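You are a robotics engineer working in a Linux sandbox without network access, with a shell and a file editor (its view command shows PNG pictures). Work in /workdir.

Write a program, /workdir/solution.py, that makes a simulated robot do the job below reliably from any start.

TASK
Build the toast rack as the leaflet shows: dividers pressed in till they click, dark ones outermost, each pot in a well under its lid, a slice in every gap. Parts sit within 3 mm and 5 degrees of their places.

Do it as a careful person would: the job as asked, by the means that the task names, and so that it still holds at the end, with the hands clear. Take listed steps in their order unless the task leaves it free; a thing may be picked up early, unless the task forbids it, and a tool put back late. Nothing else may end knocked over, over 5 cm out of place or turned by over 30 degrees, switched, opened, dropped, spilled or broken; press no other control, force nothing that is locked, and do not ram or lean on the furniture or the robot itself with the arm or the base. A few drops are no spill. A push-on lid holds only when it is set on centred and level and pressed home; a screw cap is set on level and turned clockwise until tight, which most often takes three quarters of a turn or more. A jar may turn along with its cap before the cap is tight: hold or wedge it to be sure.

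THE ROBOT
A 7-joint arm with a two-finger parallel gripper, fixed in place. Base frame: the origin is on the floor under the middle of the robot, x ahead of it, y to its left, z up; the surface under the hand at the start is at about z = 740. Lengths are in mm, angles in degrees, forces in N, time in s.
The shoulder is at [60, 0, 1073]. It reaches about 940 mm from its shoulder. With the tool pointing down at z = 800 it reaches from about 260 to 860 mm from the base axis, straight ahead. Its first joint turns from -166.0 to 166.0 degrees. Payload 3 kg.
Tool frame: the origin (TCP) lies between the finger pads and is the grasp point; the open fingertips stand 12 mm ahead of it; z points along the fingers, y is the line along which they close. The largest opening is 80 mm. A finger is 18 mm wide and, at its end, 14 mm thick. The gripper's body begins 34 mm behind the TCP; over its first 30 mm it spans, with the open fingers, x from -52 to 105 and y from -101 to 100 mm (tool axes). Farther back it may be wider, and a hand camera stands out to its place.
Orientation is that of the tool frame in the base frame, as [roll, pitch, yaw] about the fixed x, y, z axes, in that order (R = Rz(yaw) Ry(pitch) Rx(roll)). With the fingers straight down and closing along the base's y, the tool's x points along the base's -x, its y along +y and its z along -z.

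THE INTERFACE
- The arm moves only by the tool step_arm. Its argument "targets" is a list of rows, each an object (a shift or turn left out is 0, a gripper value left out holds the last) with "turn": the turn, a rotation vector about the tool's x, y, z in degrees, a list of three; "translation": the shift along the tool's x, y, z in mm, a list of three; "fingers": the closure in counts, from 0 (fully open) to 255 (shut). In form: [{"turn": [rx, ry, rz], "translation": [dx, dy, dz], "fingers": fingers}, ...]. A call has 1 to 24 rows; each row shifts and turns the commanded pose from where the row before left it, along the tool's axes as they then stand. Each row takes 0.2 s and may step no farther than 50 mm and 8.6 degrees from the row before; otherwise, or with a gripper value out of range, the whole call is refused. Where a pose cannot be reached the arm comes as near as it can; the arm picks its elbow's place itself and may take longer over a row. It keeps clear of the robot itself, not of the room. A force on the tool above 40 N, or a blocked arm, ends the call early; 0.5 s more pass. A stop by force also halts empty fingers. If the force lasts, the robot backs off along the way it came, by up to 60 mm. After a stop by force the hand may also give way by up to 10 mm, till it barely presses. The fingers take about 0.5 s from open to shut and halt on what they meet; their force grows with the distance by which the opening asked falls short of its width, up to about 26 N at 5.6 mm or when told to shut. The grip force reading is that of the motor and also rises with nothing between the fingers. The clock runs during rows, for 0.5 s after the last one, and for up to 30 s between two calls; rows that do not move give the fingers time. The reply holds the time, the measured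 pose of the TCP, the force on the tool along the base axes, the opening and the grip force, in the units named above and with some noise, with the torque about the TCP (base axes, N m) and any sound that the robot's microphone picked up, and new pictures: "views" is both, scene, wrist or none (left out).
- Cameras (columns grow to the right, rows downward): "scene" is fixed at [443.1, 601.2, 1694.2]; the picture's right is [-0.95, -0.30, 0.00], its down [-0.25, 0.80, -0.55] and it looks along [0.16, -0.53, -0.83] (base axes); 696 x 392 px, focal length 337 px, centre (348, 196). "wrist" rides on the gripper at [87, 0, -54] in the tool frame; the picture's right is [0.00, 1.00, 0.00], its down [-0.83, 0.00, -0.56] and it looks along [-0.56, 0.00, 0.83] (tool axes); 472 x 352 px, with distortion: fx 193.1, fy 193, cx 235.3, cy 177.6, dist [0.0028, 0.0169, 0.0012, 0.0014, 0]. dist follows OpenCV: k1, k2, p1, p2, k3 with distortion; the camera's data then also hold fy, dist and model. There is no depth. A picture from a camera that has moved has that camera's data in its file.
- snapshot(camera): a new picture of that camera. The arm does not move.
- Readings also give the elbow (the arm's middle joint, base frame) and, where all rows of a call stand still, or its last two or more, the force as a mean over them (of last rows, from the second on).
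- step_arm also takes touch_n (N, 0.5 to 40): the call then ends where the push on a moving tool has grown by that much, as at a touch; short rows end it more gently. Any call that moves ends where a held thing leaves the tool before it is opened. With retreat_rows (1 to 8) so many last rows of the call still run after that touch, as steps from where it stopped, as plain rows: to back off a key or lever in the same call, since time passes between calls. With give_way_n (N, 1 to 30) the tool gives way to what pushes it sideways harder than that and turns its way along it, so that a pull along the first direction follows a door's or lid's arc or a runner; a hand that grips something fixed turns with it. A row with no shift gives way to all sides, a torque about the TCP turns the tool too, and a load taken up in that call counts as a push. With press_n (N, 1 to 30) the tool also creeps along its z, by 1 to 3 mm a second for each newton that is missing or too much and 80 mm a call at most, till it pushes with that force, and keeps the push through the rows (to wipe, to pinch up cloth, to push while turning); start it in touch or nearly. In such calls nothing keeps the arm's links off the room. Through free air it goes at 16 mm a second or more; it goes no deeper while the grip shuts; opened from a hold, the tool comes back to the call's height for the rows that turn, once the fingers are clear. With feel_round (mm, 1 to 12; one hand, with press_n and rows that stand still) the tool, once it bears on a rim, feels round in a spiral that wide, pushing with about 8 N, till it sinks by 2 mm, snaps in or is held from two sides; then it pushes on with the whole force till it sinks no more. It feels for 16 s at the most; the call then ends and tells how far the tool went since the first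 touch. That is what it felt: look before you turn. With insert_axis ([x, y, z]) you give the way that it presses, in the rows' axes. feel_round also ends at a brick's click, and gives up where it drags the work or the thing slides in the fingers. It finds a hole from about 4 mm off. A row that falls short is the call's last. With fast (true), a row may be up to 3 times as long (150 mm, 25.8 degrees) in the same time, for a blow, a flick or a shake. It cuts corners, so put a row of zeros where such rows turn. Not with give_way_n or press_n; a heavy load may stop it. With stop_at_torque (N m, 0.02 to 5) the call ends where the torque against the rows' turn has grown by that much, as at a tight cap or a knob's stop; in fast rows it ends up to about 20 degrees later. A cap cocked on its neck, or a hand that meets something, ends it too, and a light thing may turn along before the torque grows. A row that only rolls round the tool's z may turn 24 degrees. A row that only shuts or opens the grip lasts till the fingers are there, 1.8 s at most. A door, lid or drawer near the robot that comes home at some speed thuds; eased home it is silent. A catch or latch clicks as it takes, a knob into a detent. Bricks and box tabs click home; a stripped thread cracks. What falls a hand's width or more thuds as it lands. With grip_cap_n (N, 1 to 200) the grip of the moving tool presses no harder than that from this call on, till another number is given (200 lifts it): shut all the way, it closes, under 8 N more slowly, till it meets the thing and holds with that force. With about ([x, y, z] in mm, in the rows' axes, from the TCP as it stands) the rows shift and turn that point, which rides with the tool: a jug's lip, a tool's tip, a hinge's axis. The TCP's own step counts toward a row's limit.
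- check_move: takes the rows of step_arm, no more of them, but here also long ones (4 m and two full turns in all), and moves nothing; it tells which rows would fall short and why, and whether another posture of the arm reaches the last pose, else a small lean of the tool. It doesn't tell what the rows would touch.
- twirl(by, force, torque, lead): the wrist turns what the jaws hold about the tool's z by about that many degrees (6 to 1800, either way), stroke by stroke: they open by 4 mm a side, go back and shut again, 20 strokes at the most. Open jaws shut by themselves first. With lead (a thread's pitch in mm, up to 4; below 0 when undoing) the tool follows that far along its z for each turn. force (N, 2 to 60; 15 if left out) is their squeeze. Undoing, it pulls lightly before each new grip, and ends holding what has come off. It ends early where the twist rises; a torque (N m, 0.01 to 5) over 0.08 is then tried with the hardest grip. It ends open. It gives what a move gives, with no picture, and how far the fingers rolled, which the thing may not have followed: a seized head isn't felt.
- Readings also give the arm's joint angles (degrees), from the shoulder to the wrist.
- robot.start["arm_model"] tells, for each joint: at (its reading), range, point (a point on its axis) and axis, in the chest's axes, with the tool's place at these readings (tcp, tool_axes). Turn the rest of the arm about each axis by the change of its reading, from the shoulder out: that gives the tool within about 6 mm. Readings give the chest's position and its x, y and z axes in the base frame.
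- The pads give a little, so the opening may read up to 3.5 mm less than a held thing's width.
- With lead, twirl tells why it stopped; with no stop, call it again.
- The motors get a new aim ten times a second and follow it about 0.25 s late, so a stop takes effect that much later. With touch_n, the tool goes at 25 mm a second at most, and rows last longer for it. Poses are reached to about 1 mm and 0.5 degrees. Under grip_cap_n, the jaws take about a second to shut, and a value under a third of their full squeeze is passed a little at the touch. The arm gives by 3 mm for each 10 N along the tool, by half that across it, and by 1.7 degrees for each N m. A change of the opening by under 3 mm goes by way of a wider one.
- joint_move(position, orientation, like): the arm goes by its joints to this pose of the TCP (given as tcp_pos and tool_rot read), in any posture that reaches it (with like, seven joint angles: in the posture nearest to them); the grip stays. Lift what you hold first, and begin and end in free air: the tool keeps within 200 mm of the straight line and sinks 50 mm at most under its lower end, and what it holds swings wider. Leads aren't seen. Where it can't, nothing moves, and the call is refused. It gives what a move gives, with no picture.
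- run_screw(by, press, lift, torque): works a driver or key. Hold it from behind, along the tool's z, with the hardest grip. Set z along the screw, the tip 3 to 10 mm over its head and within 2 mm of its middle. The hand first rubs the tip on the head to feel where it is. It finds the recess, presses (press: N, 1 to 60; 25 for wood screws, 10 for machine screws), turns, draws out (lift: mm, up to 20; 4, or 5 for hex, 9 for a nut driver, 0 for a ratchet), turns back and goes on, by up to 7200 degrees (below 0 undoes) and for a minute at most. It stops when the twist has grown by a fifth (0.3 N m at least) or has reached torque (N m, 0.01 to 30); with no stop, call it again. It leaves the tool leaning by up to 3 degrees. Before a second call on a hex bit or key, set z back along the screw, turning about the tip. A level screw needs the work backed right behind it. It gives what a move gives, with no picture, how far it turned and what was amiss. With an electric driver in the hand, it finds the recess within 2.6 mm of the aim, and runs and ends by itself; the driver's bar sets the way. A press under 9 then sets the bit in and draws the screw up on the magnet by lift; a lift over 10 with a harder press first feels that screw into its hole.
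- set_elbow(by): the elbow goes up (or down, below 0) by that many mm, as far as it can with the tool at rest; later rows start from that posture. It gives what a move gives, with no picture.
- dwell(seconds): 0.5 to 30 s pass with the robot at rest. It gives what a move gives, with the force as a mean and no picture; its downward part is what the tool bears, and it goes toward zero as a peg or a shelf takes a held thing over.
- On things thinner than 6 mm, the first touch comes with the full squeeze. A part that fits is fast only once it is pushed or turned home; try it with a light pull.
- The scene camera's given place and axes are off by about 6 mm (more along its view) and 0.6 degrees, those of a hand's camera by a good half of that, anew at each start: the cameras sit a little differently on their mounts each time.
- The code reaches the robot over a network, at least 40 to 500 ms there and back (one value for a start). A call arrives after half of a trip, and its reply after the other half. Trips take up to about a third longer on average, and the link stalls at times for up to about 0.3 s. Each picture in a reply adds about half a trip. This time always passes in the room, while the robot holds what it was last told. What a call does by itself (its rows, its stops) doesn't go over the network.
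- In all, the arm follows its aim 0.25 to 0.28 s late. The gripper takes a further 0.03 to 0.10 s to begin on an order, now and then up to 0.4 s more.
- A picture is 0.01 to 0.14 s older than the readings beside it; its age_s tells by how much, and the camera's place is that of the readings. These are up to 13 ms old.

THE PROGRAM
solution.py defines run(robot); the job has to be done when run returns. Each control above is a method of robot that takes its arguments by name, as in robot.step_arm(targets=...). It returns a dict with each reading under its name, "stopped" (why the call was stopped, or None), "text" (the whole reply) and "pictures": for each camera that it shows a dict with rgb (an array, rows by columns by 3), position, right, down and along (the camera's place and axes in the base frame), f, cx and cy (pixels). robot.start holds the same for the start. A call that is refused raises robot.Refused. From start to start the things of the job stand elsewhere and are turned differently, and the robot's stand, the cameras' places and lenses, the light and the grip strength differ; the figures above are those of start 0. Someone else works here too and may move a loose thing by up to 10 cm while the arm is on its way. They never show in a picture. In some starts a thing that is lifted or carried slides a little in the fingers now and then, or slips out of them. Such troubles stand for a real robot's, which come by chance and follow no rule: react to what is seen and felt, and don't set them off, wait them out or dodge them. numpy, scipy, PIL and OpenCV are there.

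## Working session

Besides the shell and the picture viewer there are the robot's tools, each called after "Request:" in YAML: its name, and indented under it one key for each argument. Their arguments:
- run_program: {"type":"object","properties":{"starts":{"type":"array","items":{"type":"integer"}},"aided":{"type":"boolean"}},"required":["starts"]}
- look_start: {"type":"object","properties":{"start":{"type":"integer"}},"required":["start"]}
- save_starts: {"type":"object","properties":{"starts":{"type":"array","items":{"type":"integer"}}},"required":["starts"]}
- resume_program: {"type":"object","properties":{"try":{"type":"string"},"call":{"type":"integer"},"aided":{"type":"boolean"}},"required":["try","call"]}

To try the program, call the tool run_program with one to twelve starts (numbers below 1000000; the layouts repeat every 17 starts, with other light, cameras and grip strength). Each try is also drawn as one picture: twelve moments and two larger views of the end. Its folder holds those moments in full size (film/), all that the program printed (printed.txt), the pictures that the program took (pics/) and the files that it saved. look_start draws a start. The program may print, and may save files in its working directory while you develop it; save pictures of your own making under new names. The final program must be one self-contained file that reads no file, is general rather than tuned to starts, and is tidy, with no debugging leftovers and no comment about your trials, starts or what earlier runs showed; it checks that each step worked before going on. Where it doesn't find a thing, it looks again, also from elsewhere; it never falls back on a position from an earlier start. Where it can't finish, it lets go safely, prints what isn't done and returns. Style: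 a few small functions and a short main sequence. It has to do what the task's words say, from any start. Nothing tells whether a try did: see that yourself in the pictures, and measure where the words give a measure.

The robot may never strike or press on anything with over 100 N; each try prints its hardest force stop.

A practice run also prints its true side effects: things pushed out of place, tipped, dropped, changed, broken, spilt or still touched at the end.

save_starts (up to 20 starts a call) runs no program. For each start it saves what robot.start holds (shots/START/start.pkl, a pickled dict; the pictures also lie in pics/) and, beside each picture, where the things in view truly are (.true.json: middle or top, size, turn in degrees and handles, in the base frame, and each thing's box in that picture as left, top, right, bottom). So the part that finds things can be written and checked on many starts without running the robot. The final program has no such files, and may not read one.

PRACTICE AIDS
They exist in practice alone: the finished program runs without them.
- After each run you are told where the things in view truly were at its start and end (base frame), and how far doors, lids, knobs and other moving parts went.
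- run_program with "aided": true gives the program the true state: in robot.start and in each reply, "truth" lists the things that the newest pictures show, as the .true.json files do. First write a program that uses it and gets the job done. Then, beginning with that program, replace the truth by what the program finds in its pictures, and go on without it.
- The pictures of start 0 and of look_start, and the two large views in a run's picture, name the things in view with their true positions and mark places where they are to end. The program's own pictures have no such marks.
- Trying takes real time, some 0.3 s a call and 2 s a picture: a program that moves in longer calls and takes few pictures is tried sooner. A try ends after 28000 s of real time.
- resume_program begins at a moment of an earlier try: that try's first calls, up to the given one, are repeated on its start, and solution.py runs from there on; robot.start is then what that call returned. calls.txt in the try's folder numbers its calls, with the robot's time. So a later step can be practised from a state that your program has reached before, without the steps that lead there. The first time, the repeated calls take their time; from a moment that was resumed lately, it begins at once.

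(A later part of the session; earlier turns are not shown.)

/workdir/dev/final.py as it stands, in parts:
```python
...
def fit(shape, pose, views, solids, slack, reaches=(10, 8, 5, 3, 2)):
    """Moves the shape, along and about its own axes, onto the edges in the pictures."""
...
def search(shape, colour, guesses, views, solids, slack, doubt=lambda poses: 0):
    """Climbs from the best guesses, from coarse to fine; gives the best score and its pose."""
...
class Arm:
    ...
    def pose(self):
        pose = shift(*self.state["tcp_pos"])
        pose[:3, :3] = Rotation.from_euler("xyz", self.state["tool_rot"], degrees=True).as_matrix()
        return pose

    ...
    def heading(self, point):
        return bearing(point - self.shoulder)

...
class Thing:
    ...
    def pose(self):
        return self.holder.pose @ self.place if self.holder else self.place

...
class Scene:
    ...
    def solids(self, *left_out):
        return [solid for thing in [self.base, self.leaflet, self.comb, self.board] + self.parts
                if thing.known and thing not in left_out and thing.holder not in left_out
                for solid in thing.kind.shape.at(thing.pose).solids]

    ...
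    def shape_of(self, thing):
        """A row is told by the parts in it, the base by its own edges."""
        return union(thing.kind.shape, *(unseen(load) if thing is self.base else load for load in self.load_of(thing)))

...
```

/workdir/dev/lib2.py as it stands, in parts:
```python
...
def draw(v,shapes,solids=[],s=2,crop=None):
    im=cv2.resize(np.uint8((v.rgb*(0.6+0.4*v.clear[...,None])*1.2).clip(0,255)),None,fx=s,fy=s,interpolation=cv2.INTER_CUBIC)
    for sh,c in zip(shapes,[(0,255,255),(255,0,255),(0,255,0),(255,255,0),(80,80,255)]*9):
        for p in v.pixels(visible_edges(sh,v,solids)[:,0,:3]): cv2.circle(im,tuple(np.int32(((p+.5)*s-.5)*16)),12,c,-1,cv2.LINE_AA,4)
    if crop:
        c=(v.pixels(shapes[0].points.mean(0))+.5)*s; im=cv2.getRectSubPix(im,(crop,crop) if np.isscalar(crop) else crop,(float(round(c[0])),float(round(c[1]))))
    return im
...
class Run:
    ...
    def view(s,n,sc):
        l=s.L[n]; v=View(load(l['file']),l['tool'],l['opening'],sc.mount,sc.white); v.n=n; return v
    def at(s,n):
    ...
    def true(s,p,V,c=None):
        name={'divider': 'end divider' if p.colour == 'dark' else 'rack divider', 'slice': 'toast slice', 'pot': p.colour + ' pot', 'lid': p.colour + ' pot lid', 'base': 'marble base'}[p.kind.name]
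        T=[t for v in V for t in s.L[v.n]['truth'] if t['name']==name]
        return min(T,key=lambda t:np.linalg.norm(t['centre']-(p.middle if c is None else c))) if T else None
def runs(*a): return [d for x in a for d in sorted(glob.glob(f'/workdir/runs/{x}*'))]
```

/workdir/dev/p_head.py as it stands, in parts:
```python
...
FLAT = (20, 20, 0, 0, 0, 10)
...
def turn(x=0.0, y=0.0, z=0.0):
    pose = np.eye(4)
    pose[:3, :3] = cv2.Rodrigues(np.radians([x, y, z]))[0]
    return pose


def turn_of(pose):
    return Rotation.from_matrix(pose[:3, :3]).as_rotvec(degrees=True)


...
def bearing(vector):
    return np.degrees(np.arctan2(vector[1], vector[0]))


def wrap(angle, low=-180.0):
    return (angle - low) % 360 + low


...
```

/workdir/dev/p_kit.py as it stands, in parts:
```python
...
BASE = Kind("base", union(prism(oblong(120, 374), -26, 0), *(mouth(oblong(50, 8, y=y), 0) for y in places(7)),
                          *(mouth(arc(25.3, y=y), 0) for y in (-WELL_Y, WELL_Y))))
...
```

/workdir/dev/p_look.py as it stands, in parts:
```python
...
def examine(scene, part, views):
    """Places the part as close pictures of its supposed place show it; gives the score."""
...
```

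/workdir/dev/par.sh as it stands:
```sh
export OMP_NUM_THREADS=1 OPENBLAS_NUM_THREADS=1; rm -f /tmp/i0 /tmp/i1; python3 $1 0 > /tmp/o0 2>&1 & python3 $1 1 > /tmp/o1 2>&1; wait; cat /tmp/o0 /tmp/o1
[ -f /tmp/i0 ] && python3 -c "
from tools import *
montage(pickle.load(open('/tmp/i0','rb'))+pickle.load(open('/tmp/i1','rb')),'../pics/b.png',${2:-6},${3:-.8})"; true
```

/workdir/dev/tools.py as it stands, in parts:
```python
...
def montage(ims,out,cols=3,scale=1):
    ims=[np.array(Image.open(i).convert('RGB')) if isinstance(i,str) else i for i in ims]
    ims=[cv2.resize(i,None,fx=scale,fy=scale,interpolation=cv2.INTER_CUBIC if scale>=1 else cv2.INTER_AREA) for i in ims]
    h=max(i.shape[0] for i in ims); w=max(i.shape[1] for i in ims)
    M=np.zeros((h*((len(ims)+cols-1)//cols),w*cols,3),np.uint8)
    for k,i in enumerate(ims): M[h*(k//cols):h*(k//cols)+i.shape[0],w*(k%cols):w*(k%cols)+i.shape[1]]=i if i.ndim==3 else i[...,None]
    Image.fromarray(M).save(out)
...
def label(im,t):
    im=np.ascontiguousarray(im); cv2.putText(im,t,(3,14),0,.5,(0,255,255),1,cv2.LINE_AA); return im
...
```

```bash
cd /workdir/runs; t() { awk -v a=$2 -v b=$3 '$2>=a && $2<=b' $1/trace.txt | sed 's/ J \[.*//; s/ T \[[^]]*\]//' | cut -c1-170; echo; }; for s in 18 30 33 25; do grep -E "insert toast" 015_start$s/out.txt | sed 's/insert toast slice True//; s/ clicks.*//; s/  */ /g' | tr '\n' ' '; echo; done; tail -12 015_start25/out.txt | cut -c1-150;  t 015_start25 690 735; t 015_start30 880 905 | tail -12
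```

```text
 628 #114 [ 0.7 -0.2 -0. ]  658 #122 [ 0.8 0.1 -0. ]  686 #130 [-0.7 0.6 -0.2]  737 #141 [0.6 0.1 0. ]  766 #149 [ 0.7 -1.1 -0.2] 
 728 #109 [ 1.4 -0.7 -0.2]  766 #117 [ 0.5 -0.9 0.4]  808 #125 [ 0.2 -1.3 0.2]  848 #133 [-0.5 -1.4 0. ]  891 #141 [ 0.2 -0.5 0.4]  932 #149 [0.6 1.5 0.2] 
 572 #116 [-0.3 0.1 0.3]  600 #124 [0.9 0.2 0.2]  634 #132 [-0.1 -0.5 -0.2]  667 #140 [ 0. -0.5 -0.1]  695 #148 [0. 0.7 0.2]  729 #156 [0.2 0.8 0.1] 
 537 #109 [-0.7 -0.1 -0.1]  566 #117 [ 0. -0.5 -0.2]  596 #125 [ 0.4 0.1 -0. ]  626 #133 [ 0.1 -0.6 0.2]  658 #141 [-1. -0.5 0.3]  725 #149 [-0.5 0.4 -0.1] 
 662 #146 judge white base 0.20 moved [0.1 0.3 0. ] err [-1.1  0.5  0. ] tilt 0/0 
 662 #147 plan toast slice w 15.5 at [-38.   0.  88.] pick [ 553. -658.  840.] lean 20 post [702.  53.  65.] place [ 527. -174.  854.] lean 20 post [3
 670 #148 judge toast slice 0.76 moved [ 2.2 -0.2  0. ] err [ 1.8 -1.   0.5] tilt 0/90 
 684 #150 check_hold toast slice err [ 2.5 -0.   0.3] tilt 0/90 slid [-2.2  0.   0.8] w 15.7 
 684 #151 judge white base 0.06 moved [ 0.1 -0.1  0. ] err [-1.1  0.2  0. ] tilt 0/0 
 697 #152 find_holder white base 0.92 [ 515. -215.  766.] -81.2 3s
 712 #153 check_hold toast slice err [ 2.2  0.1 -0.6] tilt 0/90 slid [0. 0. 0.] w 15.7 
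 717 #154 enter toast slice True [-0.2 -0.1 57.1] 
 725 #149 insert toast slice True [-0.5  0.4 -0.1] clicks 7 3s
 728 #155 judge toast slice 0.59 moved [-1.7  0.5  0. ] err [ 1.1 -0.2  0.5] tilt 0/90 
 728 #156 judge white base -0.08 moved [0.1 0.2 0. ] err [-1.2  0.3  0. ] tilt 0/0 
The toast rack is built.
391 695.2 24   [534.2, -161.5, 1011.3] [179.9, -35.1, -128.9] F [0.1, 0.4, -0.5] w 15.7 19.9 
392 697.1 6   [528.8, -126.7, 984.4] [-179.9, -35.2, -98.4] F [-0.3, 0.3, 0.5] w 15.7 20.0 
394 705.5 24   [579.6, -49.1, 870.1] [179.8, 1.4, 154.1] F [0.0, 0.3, -0.7] w 15.7 20.4 
395 710.9 24   [520.8, -127.8, 931.1] [-179.9, 19.9, 99.2] F [0.6, 0.1, -0.8] w 15.7 19.8 
396 712.2 4   [527.2, -171.5, 931.9] [-179.9, 20.0, 99.1] F [0.0, -0.5, -0.4] w 15.7 19.8 
398 713.4 2   [526.1, -171.2, 917.3] [-179.9, 20.0, 99.1] F [-0.4, 0.0, -0.5] w 15.7 19.6 
399 714.2 1   [527.4, -171.4, 917.5] [-179.9, 20.0, 98.6] F [0.6, -0.2, 0.1] w 15.7 20.0 
400 715.0 1   [526.9, -172.2, 917.2] [-179.9, 19.9, 98.6] F [-0.6, 0.3, -0.3] w 15.7 20.0 
401 717.4 9  {'touch_n': 12} [526.8, -172.0, 910.1] [-179.9, 20.0, 98.6] F [-0.1, 0.1, -0.36] w 15.7 19.7 
402 720.0 10  {'touch_n': 4} [526.9, -172.6, 860.5] [-180.0, 19.9, 98.6] F [-0.3, 0.7, 0.0] w 15.7 20.1 
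403 720.8 1   [526.9, -172.3, 860.6] [-179.9, 19.9, 98.6] F [-0.01, -0.1, -0.17] w 15.7 19.5 
404 721.5 1   [526.8, -172.4, 861.3] [179.6, 20.2, 99.0] F [0.6, 1.2, 0.5] w 15.7 19.9 
405 722.3 1   [526.4, -172.1, 861.2] [179.9, 20.0, 98.7] F [0.2, -0.1, 0.6] w 15.7 19.7 
406 725.2 18  {'touch_n': 2.5} [526.7, -171.7, 852.9] [179.8, 20.0, 98.7] F [0.9, 0.6, 0.0] w 15.7 19.9 ['stopped in row 11: the force on the tool changed by as much as w
407 726.6 3 [182]  [526.7, -171.8, 852.9] [179.8, 20.0, 98.7] F [-0.02, 0.07, -0.11] w 22.9 0.1 
408 728.4 6   [526.4, -172.0, 902.6] [179.8, 20.0, 98.7] F [-0.9, 0.8, -0.7] w 22.9 0.1 
410 729.7 2   [526.9, -171.6, 979.5] [179.8, 20.0, 98.8] F [-0.4, -0.5, 0.5] w 22.9 0.0 

423 883.2 1   [515.5, -218.0, 869.0] [-179.9, -0.1, -143.8] F [1.2, 0.2, -0.1] w 15.6 19.9 
424 884.4 1   [515.6, -218.0, 869.2] [-179.8, 0.0, -143.8] F [0.2, -1.2, 0.2] w 15.6 19.9 
425 885.6 1   [515.1, -217.6, 870.2] [179.7, -0.2, -143.8] F [-0.4, 0.7, -0.4] w 15.6 20.1 
426 886.8 1   [516.1, -217.9, 870.2] [179.8, 0.2, -143.7] F [1.3, -0.3, -0.5] w 15.6 19.6 
427 888.0 1   [515.7, -217.5, 870.6] [179.8, 0.1, -143.7] F [0.0, 1.1, -1.2] w 15.6 19.5 
428 891.2 18  {'touch_n': 2.5} [515.0, -217.7, 861.4] [179.8, 0.1, -143.7] F [0.0, -0.8, -0.1] w 15.6 19.8 ['stopped in row 11: the force on the tool changed by as much a
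429 893.5 3 [182]  [514.6, -218.7, 861.3] [179.8, 0.1, -143.7] F [-0.04, 0.26, 0.17] w 22.4 0.1 
430 895.5 5   [515.2, -217.8, 902.9] [179.8, 0.1, -143.7] F [-0.3, 0.4, 0.0] w 22.4 0.0 
432 900.1 13   [552.3, -605.2, 892.0] [-180.0, -0.1, -174.4] F [0.1, 0.5, -0.8] w 22.4 0.0 
434 902.0 1   [552.7, -606.4, 889.9] [-180.0, -0.1, -174.4] F [-0.3, 0.7, 0.4] w 22.4 0.0 
435 903.1 1   [551.5, -608.2, 888.5] [-180.0, -0.1, -174.4] F [0.3, 0.1, 0.6] w 22.4 0.0 
```

```bash
cd /workdir/dev; grep -hE "plan toast" ../runs/015_start{2,3}*/out.txt | sed 's/.* at \(\[[^]]*\]\).*pick.*\] lean \([0-9]*\) post \[\([0-9]*\).*place.*/\1 \2/' | sort | uniq -c; grep -E "#(13[4-9]|15[3-9]) " ../runs/015_start18/out.txt | cut -c1-120;  grep -E "#(3[3-9]|4[0-4]) " ../runs/015_start27/out.txt | cut -c1-150; cat > u9.py <<'E'
from lib2 import *
ims=[]
for nm,n in (('015_start18',155),('015_start18',181),('015_start27',41),('015_start27',45)):
    r=Run(nm); sc,p,V=r.at(n); s=examine(sc,p,V); print(s)
    ims+=[label(draw(v,[p.kind.shape.at(p.pose)],sc.solids(p),s=2,crop=(440,300)),f'{n} {s:.2f}') for v in V]
montage(ims,'../pics/b.png',3,1)
E
python3 u9.py
```

```text
     52 [ 0.  0. 95.] 0
      4 [ 0.  0. 95.] 10
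      2 [ 0.  0. 95.] 20
      1 [ 0.  0. 95.] 30
      1 [-38.   0.  88.] 20
 689 #134 judge toast slice 0.55 moved [-2.1  1.3  0. ] err [-0.5  0.1  0.5] tilt 0/90 
 689 #135 judge white base 0.26 moved [-0.1 -0.2  0. ] err [-0.6  0.6  0. ] tilt 0/0 
 704 #137 spot toast slice 0.55 err [1.6 2.2 0.5] tilt 0/90 5s
 704 #138 judge toast slice 0.44 moved [-2.7  1.6 -1.6] err [-1.1  0.2 -1.1] tilt 0/90 
 704 #136 examine toast slice 0.55 err [1.6 2.2 0.5] tilt 0/90 [ 457. -274.  819.] views [77, 78, 79] 5s
 704 #139 plan toast slice w 15.5 at [ 0.  0. 95.] pick [ 457. -274.  861.] lean 0 post [394.  28. -38.] place [ 453. -2
 769 #153 judge toast slice 0.34 moved [-1.2  1.9  0. ] err [-0.1  0.5  0.5] tilt 0/90 
 769 #154 judge white base 0.17 moved [0.  0.1 0. ] err [-0.5  1.   0. ] tilt 0/0 
 780 #156 spot toast slice 0.40 err [ 1.   5.6 -1.8] tilt 6/90 5s
 780 #157 judge toast slice 0.31 moved [-1.   2.2 -1. ] err [ 0.1  0.9 -0.5] tilt 0/90 
 780 #155 examine toast slice 0.40 err [ 1.   5.6 -1.8] tilt 6/90 [ 563. -239.  817.] views [86, 87, 88] 5s
 780 #158 spot toast slice 0.63 err [233.2  66.  -50.6] tilt 112/90 5s
 802 #159 examine toast slice 0.43 err [ 216.7   10.  -148.3] tilt 98/90 [ 784. -400.  767.] views [89, 90, 91] 6s
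 220 #33 judge white base 0.75 moved [ 0.1 -0.   0. ] err [0.5 0.2 0. ] tilt 0/0 
 220 #34 plan light divider w 11.5 at [ 0.  0. 50.] pick [665. 191. 814.] lean 0 post [549.  37. -18.] place [ 634. -234.  816.] lean 0 post [535.  35
 224 #35 judge light divider 0.86 moved [0.1 0.  0. ] err [ 0.5 -0.7 -0.2] tilt 0/0 
 236 #37 check_hold light divider err [17.8 -0.3 18.6] tilt 0/1 slid [0. 0. 0.] w 10.7 
 236 #38 judge white base 0.58 moved [-0.1  0.3  0. ] err [0.4 0.5 0. ] tilt 0/0 
 254 #39 enter light divider True [0.4 3.  9.8] 
 260 #36 insert light divider False [3.  4.9 8.9] clicks 3 
 262 #40 judge white base 0.68 moved [-0.3 -0.2  0. ] err [0.2 0.2 0. ] tilt 0/0 
 275 #42 spot light divider 0.42 err [ 0.8  0.8 -1.2] tilt 10/15 6s
 275 #43 judge light divider 0.50 moved [-8.5  0.7  5.7] err [ 4.9  1.3 -3.3] tilt 16/15 
 275 #41 examine light divider 0.42 err [ 0.8  0.8 -1.2] tilt 10/15 [ 635. -223.  800.] views [31, 32, 33] 6s
 275 #44 spot light divider 0.43 err [ 28.1   1.9 218.3] tilt 96/15 3s
0.43400248752882226
0.5617880363577317
0.4159071411729113
0.4258964642819577
```

View /workdir/pics/b.png

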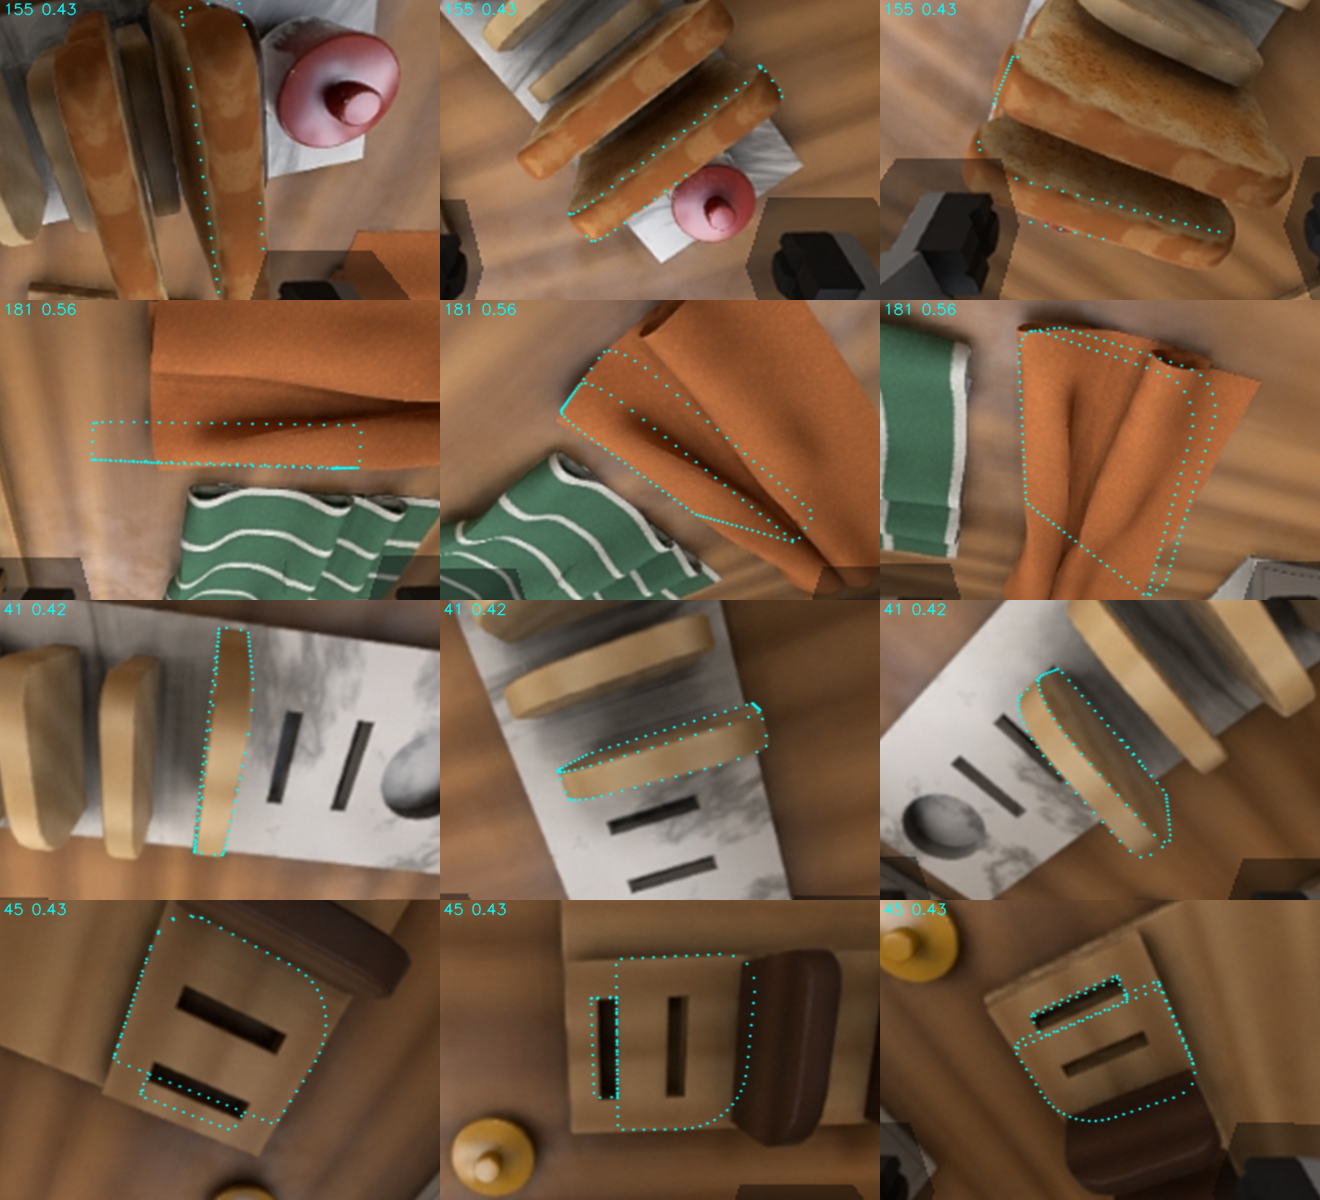

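```bash
cd /workdir/dev; python3 ev.py 015_start31 | sed 's/ post \[[^]]*\]//g; s/ views.*//' | cut -c1-130; python3 - <<'E'
import re,glob,numpy as np
for f in sorted(glob.glob('/workdir/runs/01[345]*/out.txt')):
    for l in open(f):
        m=re.search(r'#(\d+) check_hold (\w+ \w+) err \[(.*?)\] tilt (\S+) slid \[(.*?)\] w (\S+)',l)
        if m:
            e=np.array(m[3].split(),float); s=np.array(m[5].split(),float)
            if (2.4<np.abs(e).max()<60 or s.any()) and '014_start4' not in f and '015' in f: print(f[14:25],m[1],m[2],'err',e,m[4],'slid',s,m[6])
E
cat > u9.py <<'E'
from lib2 import *
ims=[]
for nm,n in (('015_start27',37),('015_start27',29),('015_start25',150)):
    r=Run(nm); sc,p,V=r.at(n)
    ims+=[label(draw(v,[p.kind.shape.at(p.pose)],sc.solids(p),s=1),f'{n}') for v in V]
montage(ims,'../pics/b.png',3,1)
E
python3 u9.py; awk '$2>=224 && $2<=237' ../runs/015_start27/trace.txt | sed 's/ J \[.*//; s/ T \[[^]]*\]//' | cut -c1-150
```

```text
== 015_start31 The toast rack is built.  div 5 0.6mm 1d pot 2 1.2mm 0d lid 2 2.1mm 0d toa 6 2.2mm 1d x[-0.5 -0 -0.5 -1.8 -0.9 -0.9
   light divider: it slipped out of the fingers
    227 #26 examine light divider 0.37 err [-64.9 142.5 -45.1] tilt 13/0 [567 105 777]
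    252 #30 examine light divider 0.35 err [-4.4 154.4 -8] tilt 19/0 [561 169 784]
    308 #34 examine light divider 0.30 err [-413.8 -245.2 -308.8] tilt 80/0 [749 -732 770]
    340 #38 examine light divider 0.27 err [-411.3 -274.6 -290.1] tilt 81/0 [746 -736 773]
    409 #42 examine light divider 0.32 err [-401.2 -294.5 -290.1] tilt 74/0 [756 -734 772]
    449 #46 examine light divider 0.22 err [-360.5 -101.3 -410.6] tilt 110/0 [770 -705 761]
    449 #49 plan light divider w 11.5 at [0 0 50] pick [573 105 802] lean 1 place [517 -171 816] lean 0 up [0 0 1]
   light divider: the fingers did not close on it
    491 #50 examine light divider 0.40 err [-58.7 72 -3.5] tilt 62/0 [635 125 795]
    517 #54 examine light divider 0.32 err [-33.4 72 1.8] tilt 66/0 [643 139 797]
    578 #58 examine light divider 0.30 err [-368.9 -259.4 -351.4] tilt 72/0 [755 -730 770]
    611 #62 examine light divider 0.29 err [-375.9 -269.8 -347.3] tilt 77/0 [757 -736 771]
    675 #66 examine light divider 0.68 err [-0 0.4 -0.4] tilt 1/0 [716 170 789]
    675 #69 plan light divider w 11.5 at [0 0 50] pick [716 170 814] lean 1 place [517 -171 816] lean 0 up [0 0 1]
   light divider: it slipped out of the fingers
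    784 #88 examine light divider 0.81 err [-0.3 -0.6 -0.7] tilt 126/126 [604 155 776]
    784 #91 plan light divider w 73.5 at [-6 5 24.75] pick [598 151 780] lean 29 place [412 -490 788] lean 60 up [-1 0 0]
   light divider: the fingers did not close on it
    821 #92 examine light divider 0.98 err [0.1 -1.2 -0.4] tilt 101/101 [627 166 773]
    821 #95 plan light divider w 73.5 at [-6 0 24.75] pick [621 165 775] lean 21 place [413 -485 788] lean 50 up [-1 0 0]
    880 #98 examine light divider 0.90 err [0.5 -0.6 0.5] tilt 90/90 [412 -486 782]
    880 #101 plan light divider w 11.5 at [0 0 50] pick [387 -480 782] lean 70 place [483 -107 816] lean 20 up [0 0 1]
   dark divider: it is not where it was
    961 #111 find_holder divider comb 0.48 [715 170 764] 0.0 5s
   dark divider: the fingers met something on the way down
    989 #113 find_holder divider comb 0.49 [715 170 764] 0.0 5s
   dark divider: it is not where it was
   1015 #116 find_holder divider comb 0.46 [715 170 764] 0.0 5s
   1033 #117 examine dark divider 0.71 err [-0.1 -77.8 35.6] tilt 25/0 [717 120 789]
   1033 #120 plan dark divider w 11.5 at [0 0 50] pick [716 110 812] lean 25 place [568 -265 816] lean 0 up [0 0 1]
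   honey pot: it is not where it was
   1300 #172 examine honey lid 0.98 err [-0.1 0.9 0.6] tilt 31/31 [546 153 761]
   1300 #175 plan honey lid w 15.5 at [0 0 27.5] pick [539 153 772] lean 22 place [587 -303 820] lean 10 up [0 0 1]
   1325 #178 check_hold honey lid err [-0.5 0 -2.6] tilt 1/1 slid [0.7 0.1 2.8] w 14.9
   1528 #223 plan toast slice w 15.5 at [0 0 95] pick [570 -610 847] lean 10 place [559 -250 861] lean 10 up [0 0 1]
015_start18 37 light divider err [-0.6  0.2 -0.9] 0/1 slid [2.1 0.  0. ] 11.8
015_start18 142 toast slice err [-0.4 -0.2  0.1] 0/90 slid [2.1 0.  0. ] 15.7
015_start23 76 jam pot err [ 2.6 -0.2 -0.1] 0/0 slid [0. 0. 0.] 46.3
015_start24 93 jam lid err [-0.8  0.4  3.2] 0/1 slid [0. 0. 0.] 14.8
015_start25 80 honey pot err [0.7 0.6 2.3] 2/0 slid [-2.   0.4 -1.8] 46.9
015_start25 150 toast slice err [ 2.5 -0.   0.3] 0/90 slid [-2.2  0.   0.8] 15.7
015_start27 37 light divider err [17.8 -0.3 18.6] 0/1 slid [0. 0. 0.] 10.7
015_start28 155 toast slice err [-1.7 -0.5 -0.4] 0/90 slid [-2.1  0.   0.7] 15.6
015_start29 69 jam pot err [ 2.5  0.4 -0.4] 3/0 slid [-2.2  0.3  1.1] 46.8
015_start31 178 honey lid err [-0.5  0.  -2.6] 1/1 slid [0.7 0.1 2.8] 14.9
015_start33 109 honey lid err [ 1.  -0.3 -1.2] 1/1 slid [-0.6  0.   5. ] 14.7
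100 224.2 16   [665.5, 190.5, 856.4] [-179.9, 0.3, -179.9] F [-0.3, -0.2, 0.5] w 22.4 0.1 
102 226.8 9  {'touch_n': 4} [665.3, 191.2, 813.4] [-179.8, 0.3, -179.9] F [0.3, -1.2, 0.6] w 22.4 0.0 
103 228.3 3 [255] {'grip_cap_n': 200} [665.2, 191.2, 813.4] [-179.9, 0.3, -179.9] F [0.25, 0.19, -0.18] w 11.5 41.5 
104 233.9 24   [635.1, -164.4, 857.2] [-180.0, 0.1, 88.5] F [0.2, -0.9, -0.9] w 10.7 42.2 
105 235.5 5   [634.2, -235.5, 846.3] [-180.0, 0.1, 88.5] F [-0.7, -0.2, 1.5] w 10.7 41.4 
107 236.9 2   [636.6, -237.4, 845.1] [179.7, -0.1, 88.2] F [-2.9, -0.8, 25.7] w 10.7 41.7 
```

View /workdir/pics/b.png

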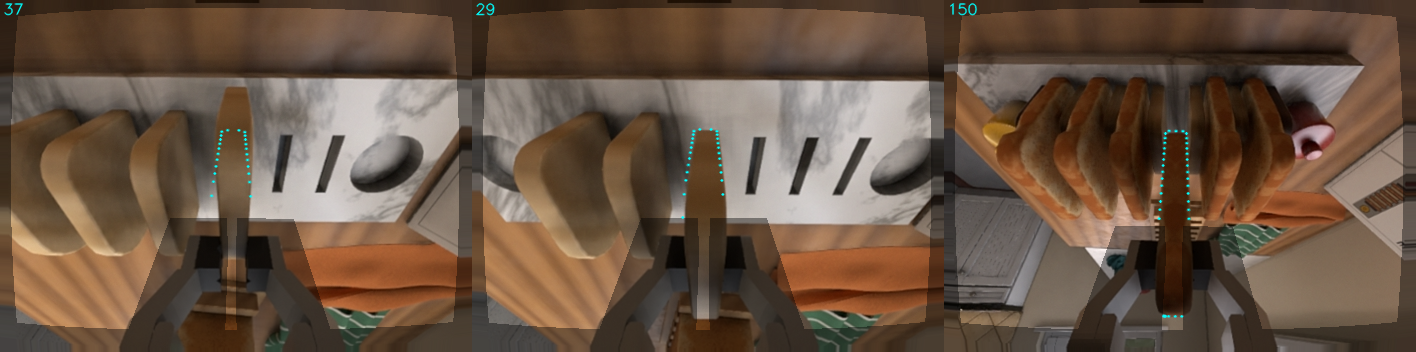

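```bash
cd /workdir/runs; for d in 014_start3 014_start5 015_start31; do grep -B2 -E "left the tool|leaves|slip|held" $d/trace.txt | sed 's/ J \[.*//; s/ T \[[^]]*\]//; s/stops so far[^N]*N//' | cut -c1-200; done | head -40; grep -m1 -B3 "stops so far" 015_start31/trace.txt | sed 's/ J \[.*//; s/ T \[[^]]*\]//' | cut -c1-220; for s in 23 31 32 33; do grep -B3 -A1 "not where" 015_start$s/out.txt | grep -vE "plan|base|dark|comb" | cut -c1-110; done
```

```text
316 811.8 1   [665.5, 206.1, 815.0] [180.0, 0.1, 179.9] F [0.0, 0.9, -0.9] w 22.5 0.1 
317 813.5 3 [255] {'grip_cap_n': 200} [665.5, 206.2, 814.5] [-179.9, -0.3, 179.9] F [-0.01, -0.04, 0.75] w 11.5 37.4 
318 815.9 18   [639.6, 133.6, 844.5] [179.8, 0.1, 168.9] F [-0.5, 0.0, -0.5] w 0.0 26.5 ['stopped in row 7: the held thing left the tool; the commanded pose is ']
84 207.3 1   [715.1, 170.3, 814.6] [179.9, -0.1, 179.8] F [0.0, 0.5, -0.1] w 22.4 0.0 
85 208.9 3 [255] {'grip_cap_n': 200} [715.0, 170.4, 814.6] [179.9, -0.1, -179.7] F [0.03, 0.32, 0.14] w 11.6 40.4 
86 211.2 24   [625.5, 169.9, 845.3] [179.9, -0.1, -179.6] F [1.1, 0.5, 0.2] w 0.0 27.7 ['stopped in row 7: the held thing left the tool; the commanded pose is ']
--
255 762.1 1   [713.8, 278.4, 814.6] [-179.8, -0.2, 179.8] F [0.1, 0.5, -0.2] w 22.3 0.1 
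256 763.8 3 [255] {'grip_cap_n': 200} [714.0, 278.4, 814.8] [-179.8, -0.1, 179.8] F [-0.01, -0.01, -0.09] w 11.3 40.0 
257 767.6 24   [595.0, 113.0, 829.7] [180.0, 0.3, -166.1] F [1.0, -3.4, -0.3] w 0.2 27.8 ['stopped in row 15: the held thing left the tool; the commanded pose is']
324 936.6 9  {'touch_n': 15} [483.4, -106.8, 816.0] [179.9, 19.9, -151.8] F [0.3, -0.5, 0.5] w 11.5 40.4 ['heard: snap', 'stopped in row 7: the force on the tool changed by as much as was aske']
325 937.6 1   [483.4, -106.8, 816.0] [179.9, 19.9, -151.8] F [0.64, -0.45, 0.56] w 11.5 39.9 
326 939.5 5  {'give_way_n': 1} [483.4, -106.8, 816.0] [179.9, 19.9, -151.8] F [0.69, -0.38, 0.31] w 11.5 40.1 
327 940.6 3 [185]  [482.6, -104.9, 816.5] [-179.9, 19.8, -151.7] F [-1.22, 1.51, 2.56] w 22.2 0.1 ['stops so far: 1, the hardest at 40 N', 'stopped in row 1: the force on the tool passed its limit at 40 N (the ']
 356 #66 examine jam pot 1.09 err [-0.3 -2.1 -0.5] tilt 15/21 [588. 290. 769.] views [40, 41, 42] 2s
 364 #70 judge jam pot -0.40 moved [-1.3  1.6 -0.4] err [50.8 13.   0.3] tilt 15/0 
jam pot: it is not where it was
 378 #72 spot jam pot 1.12 err [-2.1  1.   0. ] tilt 0/0 2s
--
--
1175 #146 examine honey pot 1.21 err [0.4 0.1 0. ] tilt 0/0 [ 724. -131.  764.] views [122, 123, 124] 2s
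1183 #150 judge honey pot -0.45 moved [0.3 0.4 0. ] err [-13.4 -57.3  -0. ] tilt 0/0 
honey pot: it is not where it was
1198 #152 spot honey pot 1.20 err [-0.1  0.4  0. ] tilt 0/0 2s
 341 #63 examine jam pot 1.17 err [ 0.1 -0.4  0. ] tilt 0/0 [471. 156. 764.] views [37, 38, 39] 2s
 348 #67 judge jam pot -0.52 moved [-0.2  0.5 -0. ] err [ 62.4 -25.    0. ] tilt 0/0 
jam pot: it is not where it was
 362 #69 spot jam pot 1.16 err [ 0.9 -1.2  0. ] tilt 0/0 
 432 #88 examine jam lid 1.09 err [-0.9 -0.7 -0.2] tilt 0/0 [ 767. -150.  754.] views [52, 53, 54] 2s
 440 #92 judge jam lid -0.41 moved [0.2 0.8 0. ] err [86.4 36.9 -0.2] tilt 0/0 
jam lid: it is not where it was
 453 #94 spot jam lid 1.12 err [-0.7 -1.3 -0.2] tilt 0/0 3s
```

```bash
cd /workdir/dev; python3 - <<'E'
import re,glob,numpy as np
np.set_printoptions(suppress=True,linewidth=200)
for f in sorted(glob.glob('/workdir/runs/015*/out.txt')):
    R=[(float(m[1]),*np.array(m[2].split(),float)[:2],*np.array(m[3].split(),float)[:2]) for m in re.finditer(r'judge white base (\S+) moved \[(.*?)\] err \[(.*?)\]',open(f).read())]
    R=np.array(R); print(f[18:25],'x',R[::4,3],'y',R[::8,4],'s',R[::6,0])
E
cat > u9.py <<'E'
from lib2 import *
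ims=[]
for nm,ns in (('015_start26',(9,40,94,116)),('015_start30',(111,122))):
  r=Run(nm)
  for n in ns:
    n=next(i for i in range(n,999) if r.E[i]['part']=='base'); sc,p,V=r.at(n)
    ims+=[label(draw(v,[sc.shape_of(p).at(p.pose)],sc.solids(p),s=2)[:560,100:840],f'{n}') for v in V]
montage(ims,'../pics/b.png',2,1)
E
python3 u9.py
```

```text
start18 x [ 0.2 -0.   0.  -0.5 -1.1 -1.1 -0.8 -0.6] y [1.2 1.1 0.9 0.9] s [0.94 0.52 0.34 0.61 0.37 0.39]
start23 x [ 0.1  0.1  0.2  0.3 -0.8 -0.7 -1.  -0.6 -0.8] y [-0.5 -0.8  0.1 -0.2 -0.1] s [0.9  0.52 0.38 0.21 0.44 0.43]
start24 x [-0.7 -0.9 -0.7 -0.   0.3 -0.2 -0.1  0.  -0.2] y [-0.7 -0.5 -0.9 -0.4 -0.4] s [0.95 0.58 0.48 0.65 0.48 0.43]
start25 x [-0.8 -1.4 -1.6 -1.4 -1.2 -1.1 -1.2 -1.1 -1.1] y [ 0.3 -0.3  0.4  0.1  0.2] s [0.94 0.56 0.42 0.52 0.48 0.26]
start26 x [1.  1.2 1.9 1.8 2.1 1.7 2.  2.  1.7] y [ 0.   0.3 -0.1 -0.5 -0.5] s [0.93 0.54 0.5  0.63 0.43 0.44]
start27 x [0.5 0.4] y [0.2] s [0.91 0.58]
start28 x [1.3 1.4 1.7 0.6 0.3 0.7 0.5 0.6 1.3] y [-0.6 -0.4 -1.3 -0.  -0.8] s [1.09 0.53 0.48 0.86 0.4  0.31]
start29 x [ 0.4 -0.  -0.1  0.7  1.2  1.1  0.3  0.4  0.6] y [-0.4 -0.7 -0.2 -0.1 -0.2] s [0.98 0.55 0.37 0.59 0.46 0.4 ]
start30 x [1.3 0.5 0.2 0.8 1.2 1.3 1.1 0.9 1. ] y [ 0.8  0.2 -0.1  0.2  0.4] s [1.   0.56 0.45 1.1  0.51 0.4 ]
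start31 x [-0.1  0.   0.5 -0.1  0.4  0.3  0.3  0.3  0.4] y [0.5 0.7 0.6 0.5 0.4] s [1.   0.44 0.4  1.1  0.44 0.45]
start32 x [-0.1 -0.1 -0.1 -0.6 -0.6 -0.6 -1.  -0.8 -1.2] y [-0.8 -1.  -1.5 -1.5 -1.5] s [0.96 0.53 0.43 0.64 0.5  0.4 ]
start33 x [0.4 0.3 1.  1.  1.1 1.4 1.  1.1 1.2] y [0.3 1.2 0.2 0.4 0.2] s [0.96 0.45 0.38 1.   0.39 0.4 ]
```

View /workdir/pics/b.png

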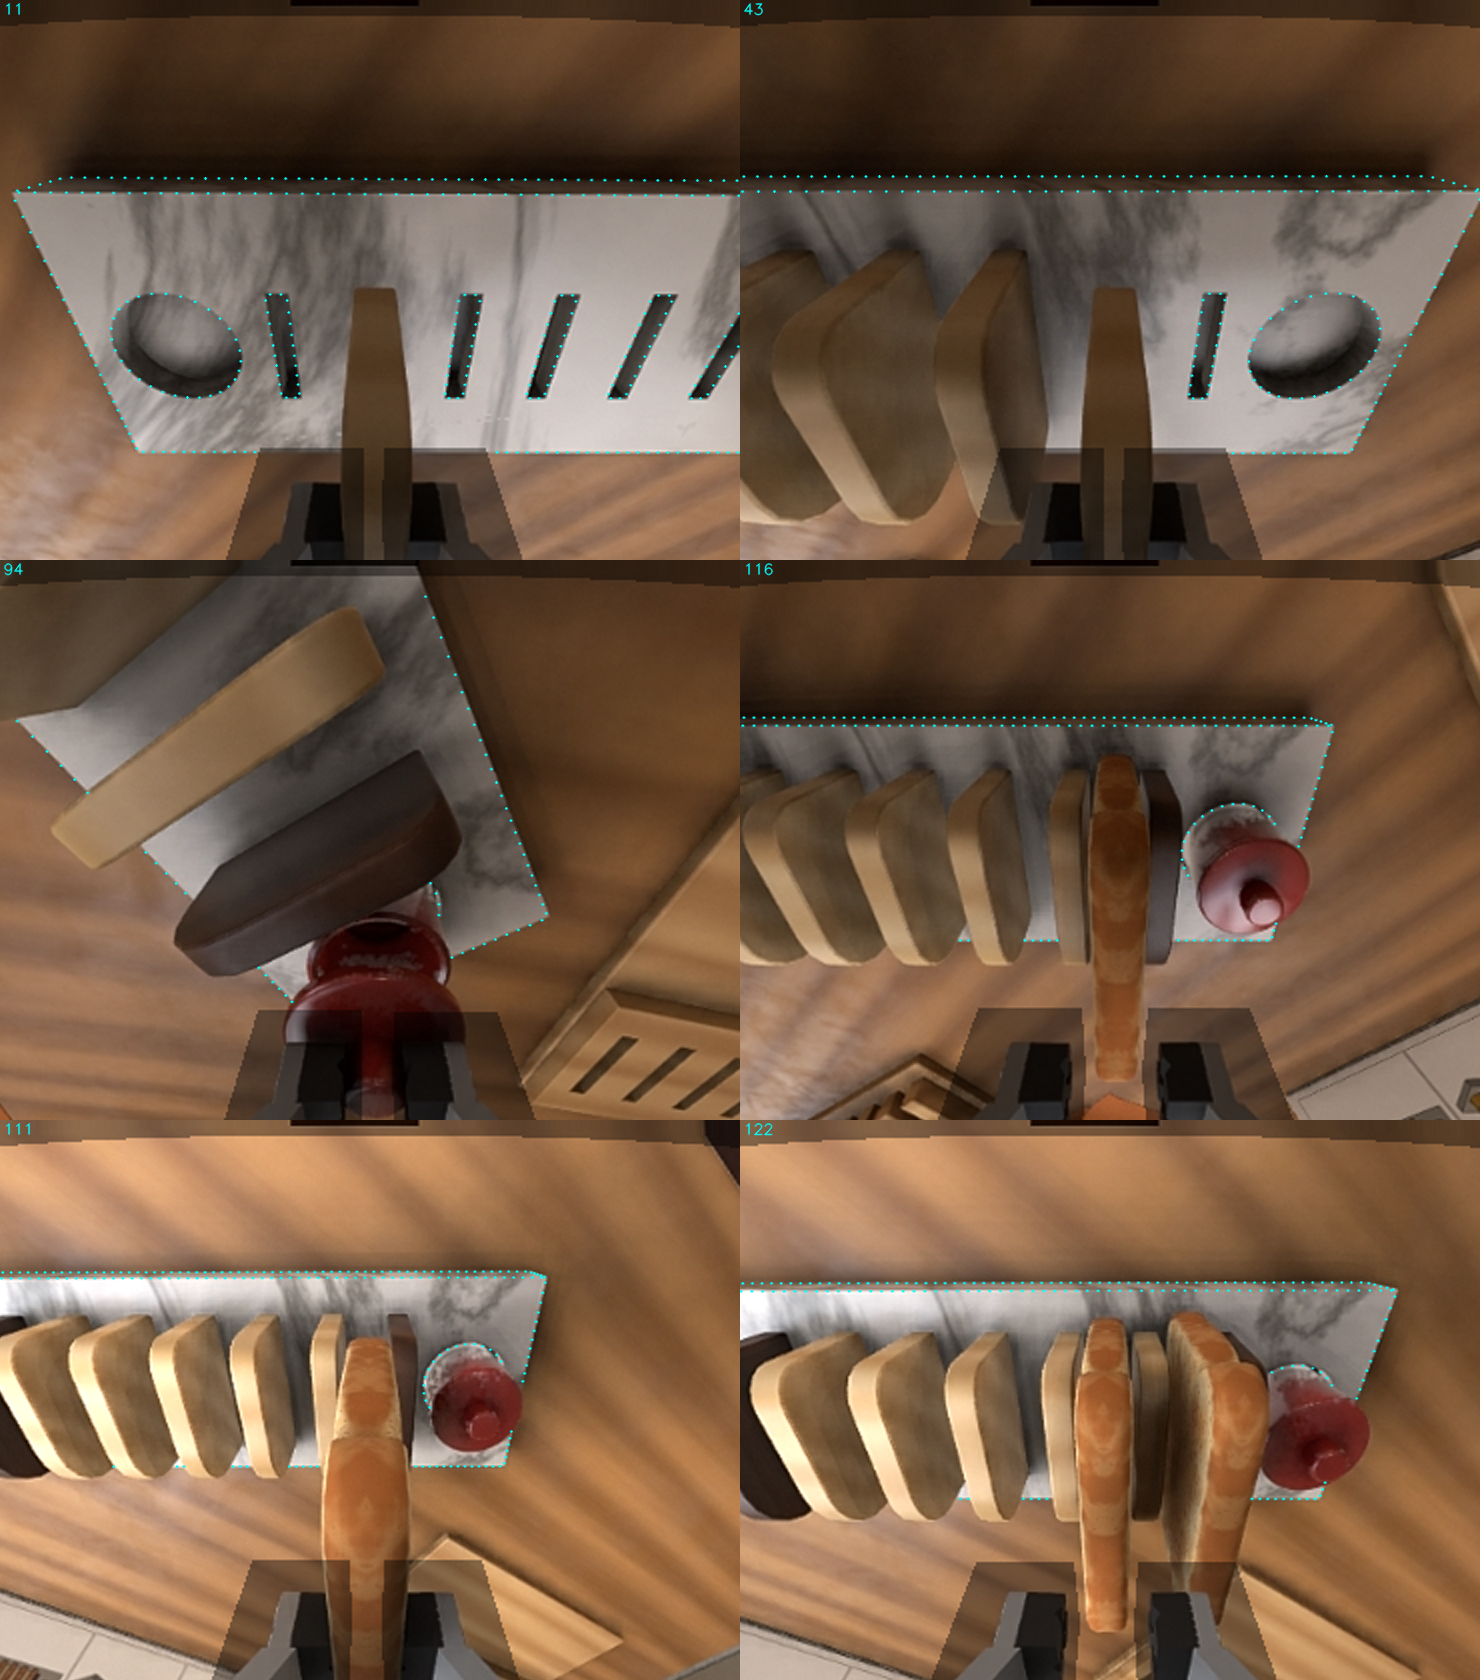

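```bash
cd /workdir/dev; cat > u10.py <<'E'
from lib2 import *
import re
k=int(sys.argv[1])
for d in runs('015')[k::2]:
    r=Run(d); T=open(d+'/out.txt').read()
    H=np.array([np.array(m[1].split(),float) for m in re.finditer(r'check_hold \w+ (?:divider|slice) err \[(.*?)\]',T)]); H=H[abs(H).max(1)<6]
    I=np.array([np.array(m[1].split(),float) for m in re.finditer(r'insert \w+ divider True \[(.*?)\]',T)])
    n=next(i for i,e in enumerate(r.E) if e['tag']=='spot'); sc,p,V=r.at(n); V=V[:10]; t=r.true(sc.base,V)
    o=[]
    for v in V[5:10]:
        P=fit(BASE.shape,sc.base.pose,[v],[],FLAT,(3,2,2)); tool=r.L[v.n]['tool']; dx=P[:3,3]-sc.base.pose[:3,3]; o.append((tool[:3,:2].T@dx).round(1))
    print(r.name[-2:],'held y %.2f'%H[:,1].mean(),'ins',I[:,:2].mean(0).round(1),'base err',(sc.base.pose[:3,:3].T@(sc.base.middle-t['centre']))[:2].round(1),'mount',sc.mount[:3,3].round(1),turn_of(sc.mount).round(2),'views',*o)
E
bash par.sh u10.py | sed 's/  */ /g; s/\[ /[/g'
```

```text
18 held y 0.14 ins [0.7 -0.9] base err [0.3 1.3] mount [-3.8 4.9 4.5] [-0.14 -0.25 0.41] views [0.2 -0. ] [0. 0.1] [-0.3 0.1] [0.1 0. ] [-0. 0.]
24 held y -0.11 ins [-0.4 0. ] base err [-1. -0.7] mount [-1. 0.5 -1.9] [-0.03 0.09 0.48] views [-0. -0.1] [0.2 0. ] [-0.1 0. ] [-0.1 -0. ] [0.1 0. ]
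26 held y -0.33 ins [-0.5 0.2] base err [1. -0.4] mount [-0.9 -1.7 1.3] [0.03 0.19 0. ] views [0. -0.1] [-0. -0.1] [-0.1 0.3] [-0.2 0.2] [0.2 0. ]
28 held y 0.05 ins [-0.5 0.1] base err [1.2 -0.5] mount [0.5 4.7 0.4] [-0.1 0.2 -0.36] views [0.1 -0. ] [-0.3 -0.1] [-0.1 0.2] [0.1 0. ] [-0.1 -0.1]
30 held y -0.06 ins [-0.4 -0.1] base err [1. 0.5] mount [0.9 -0.6 -3.6] [0.11 0.08 -0.2 ] views [-0. 0.1] [0.3 -0.2] [-0.2 0.2] [-0.1 -0. ] [0. 0.]
32 held y -0.02 ins [-0.3 0.8] base err [-0.3 -0.9] mount [-0.4 1.3 2. ] [-0.06 -0.12 0.25] views [-0. 0.1] [-0.1 0.2] [0. -0.1] [0.2 -0.1] [-0. -0.]
23 held y 0.03 ins [-0.1 0.2] base err [-0.3 -0.4] mount [0. 1.7 -3.4] [0.25 -0.21 -0.28] views [0. -0.] [0.1 0. ] [-0.2 0.2] [0.1 -0. ] [-0.1 -0. ]
25 held y -0.00 ins [0.6 -0.2] base err [-1. 0.1] mount [2.4 -1.8 -0.2] [0.07 0.17 -0.35] views [0. 0.1] [0. -0.1] [-0.2 0.2] [0.1 0. ] [-0.1 -0.1]
27 held y -0.55 ins [-0.2 -0.4] base err [0.3 0.2] mount [0.5 3.2 11.5] [-0.41 0.12 -0.31] views [0. -0.1] [0.1 -0. ] [-0.2 0.2] [-0. -0.1] [0. 0.1]
29 held y 0.02 ins [-0.2 0.1] base err [0.2 -0.6] mount [2.1 3.8 -3.3] [-0.17 -0.39 0.25] views [-0. 0.1] [-0.1 0. ] [0.1 0. ] [-0.1 -0.2] [-0. 0.]
31 held y -0.02 ins [-0.5 -0.6] base err [-0.3 0.3] mount [-1.3 -1.4 -4.2] [0.2 0.08 0.23] views [0. 0.] [-0.1 0.2] [0. -0.2] [0. 0.] [-0. -0.]
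33 held y 0.14 ins [-0.2 -0.5] base err [0.2 0.4] mount [-2.2 0.2 0.2] [0.14 0.34 0. ] views [0.1 0. ] [-0. 0.2] [-0.1 -0.1] [0.1 0. ] [-0. 0.]
```

```bash
cd /workdir/dev; cat > u10.py <<'E'
from lib2 import *
k=int(sys.argv[1])
for d in runs('013','014','015')[k::2]:
    r=Run(d)
    n=next(i for i,e in enumerate(r.E) if e['tag']=='spot'); sc,p,V=r.at(n); V=[r.view(i,sc) for i in range(16)]; t=r.true(sc.base,V)
    def rad(c,e): return (turn(z=-sc.arm.heading(c))[:3,:3]@e)[:2].round(1)
    h=sc.arm.heading(sc.base.middle)
    D={tuple(t['centre']) for v in V for t in r.L[v.n]['truth'] if t['name'].endswith(' divider')}
    de=np.mean([min((q.middle-c for q in sc.dividers),key=np.linalg.norm) for c in D],0)
    D={tuple(t['centre']) for v in V for t in r.L[v.n]['truth'] if t['name']=='toast slice'}
    se=np.mean([min((q.middle-c for q in sc.slices),key=np.linalg.norm) for c in D],0)
    print(r.name[-2:],'base',rad(sc.base.middle,sc.base.middle-t['centre']),'comb',rad(sc.comb.middle,de),'toast',rad(sc.board.middle,se),[round(wrap(bearing(r.L[i]['tool'][:3,0])-h-180)) for i in range(5,10)])
E
bash par.sh u10.py | sed 's/  */ /g; s/\[ /[/g'
```

```text
t2 base [-1.1 -0.8] comb [-0.7 -0.1] toast [-0.4 -0.9] [-82, -2, -2, 88, 168]
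t4 base [0.5 0.1] comb [-5.4 0.7] toast [0.5 -0. ] [-82, -2, -2, 88, 168]
t6 base [0.8 -0.7] comb [0.2 -0.8] toast [0.9 -0.6] [-83, -3, -3, 87, 167]
23 base [-0.5 0.1] comb [-0.5 0.4] toast [-0.5 -0.4] [-82, -3, -3, 88, 167]
25 base [-0.5 0.9] comb [-0.1 1.1] toast [-0.9 0.9] [-83, -3, -3, 87, 167]
27 base [0.3 -0.2] comb [0.2 -0.8] toast [1.1 0.1] [-83, -3, -2, 87, 167]
29 base [0.3 -0.5] comb [0.1 -0.8] toast [0.6 -0. ] [-83, -3, -3, 87, 167]
31 base [-0.4 -0.1] comb [-0.6 0.4] toast [-0. -0.2] [-83, -3, -2, 87, 167]
33 base [-0. 0.4] comb [0.7 0.2] toast [-0. 0.3] [-83, -3, -3, 87, 167]
t3 base [0.3 1.2] comb [0.8 0.6] toast [-0.4 0.9] [-83, -3, -3, 87, 167]
t5 base [-0.2 -0.5] comb [-0.3 -1. ] toast [0.6 -0.6] [-83, -3, -3, 87, 167]
18 base [1.1 0.8] comb [0.8 -0.1] toast [0.3 0.9] [-82, -2, -2, 88, 168]
24 base [-0.7 -1. ] comb [-0.9 -0.2] toast [-0.3 -0.6] [-83, -3, -3, 87, 167]
26 base [0.5 -0.9] comb [-0.2 -1.7] toast [1.2 -0.5] [-83, -3, -2, 87, 167]
28 base [0.4 1.2] comb [0.8 0.7] toast [-0.2 1.1] [-83, -3, -3, 87, 167]
30 base [0. 1.1] comb [0.6 0.1] toast [0. 0.5] [-83, -3, -3, 87, 167]
32 base [0.1 -0.9] comb [-0.7 -0.9] toast [0.4 -0.9] [-83, -3, -3, 87, 167]
```

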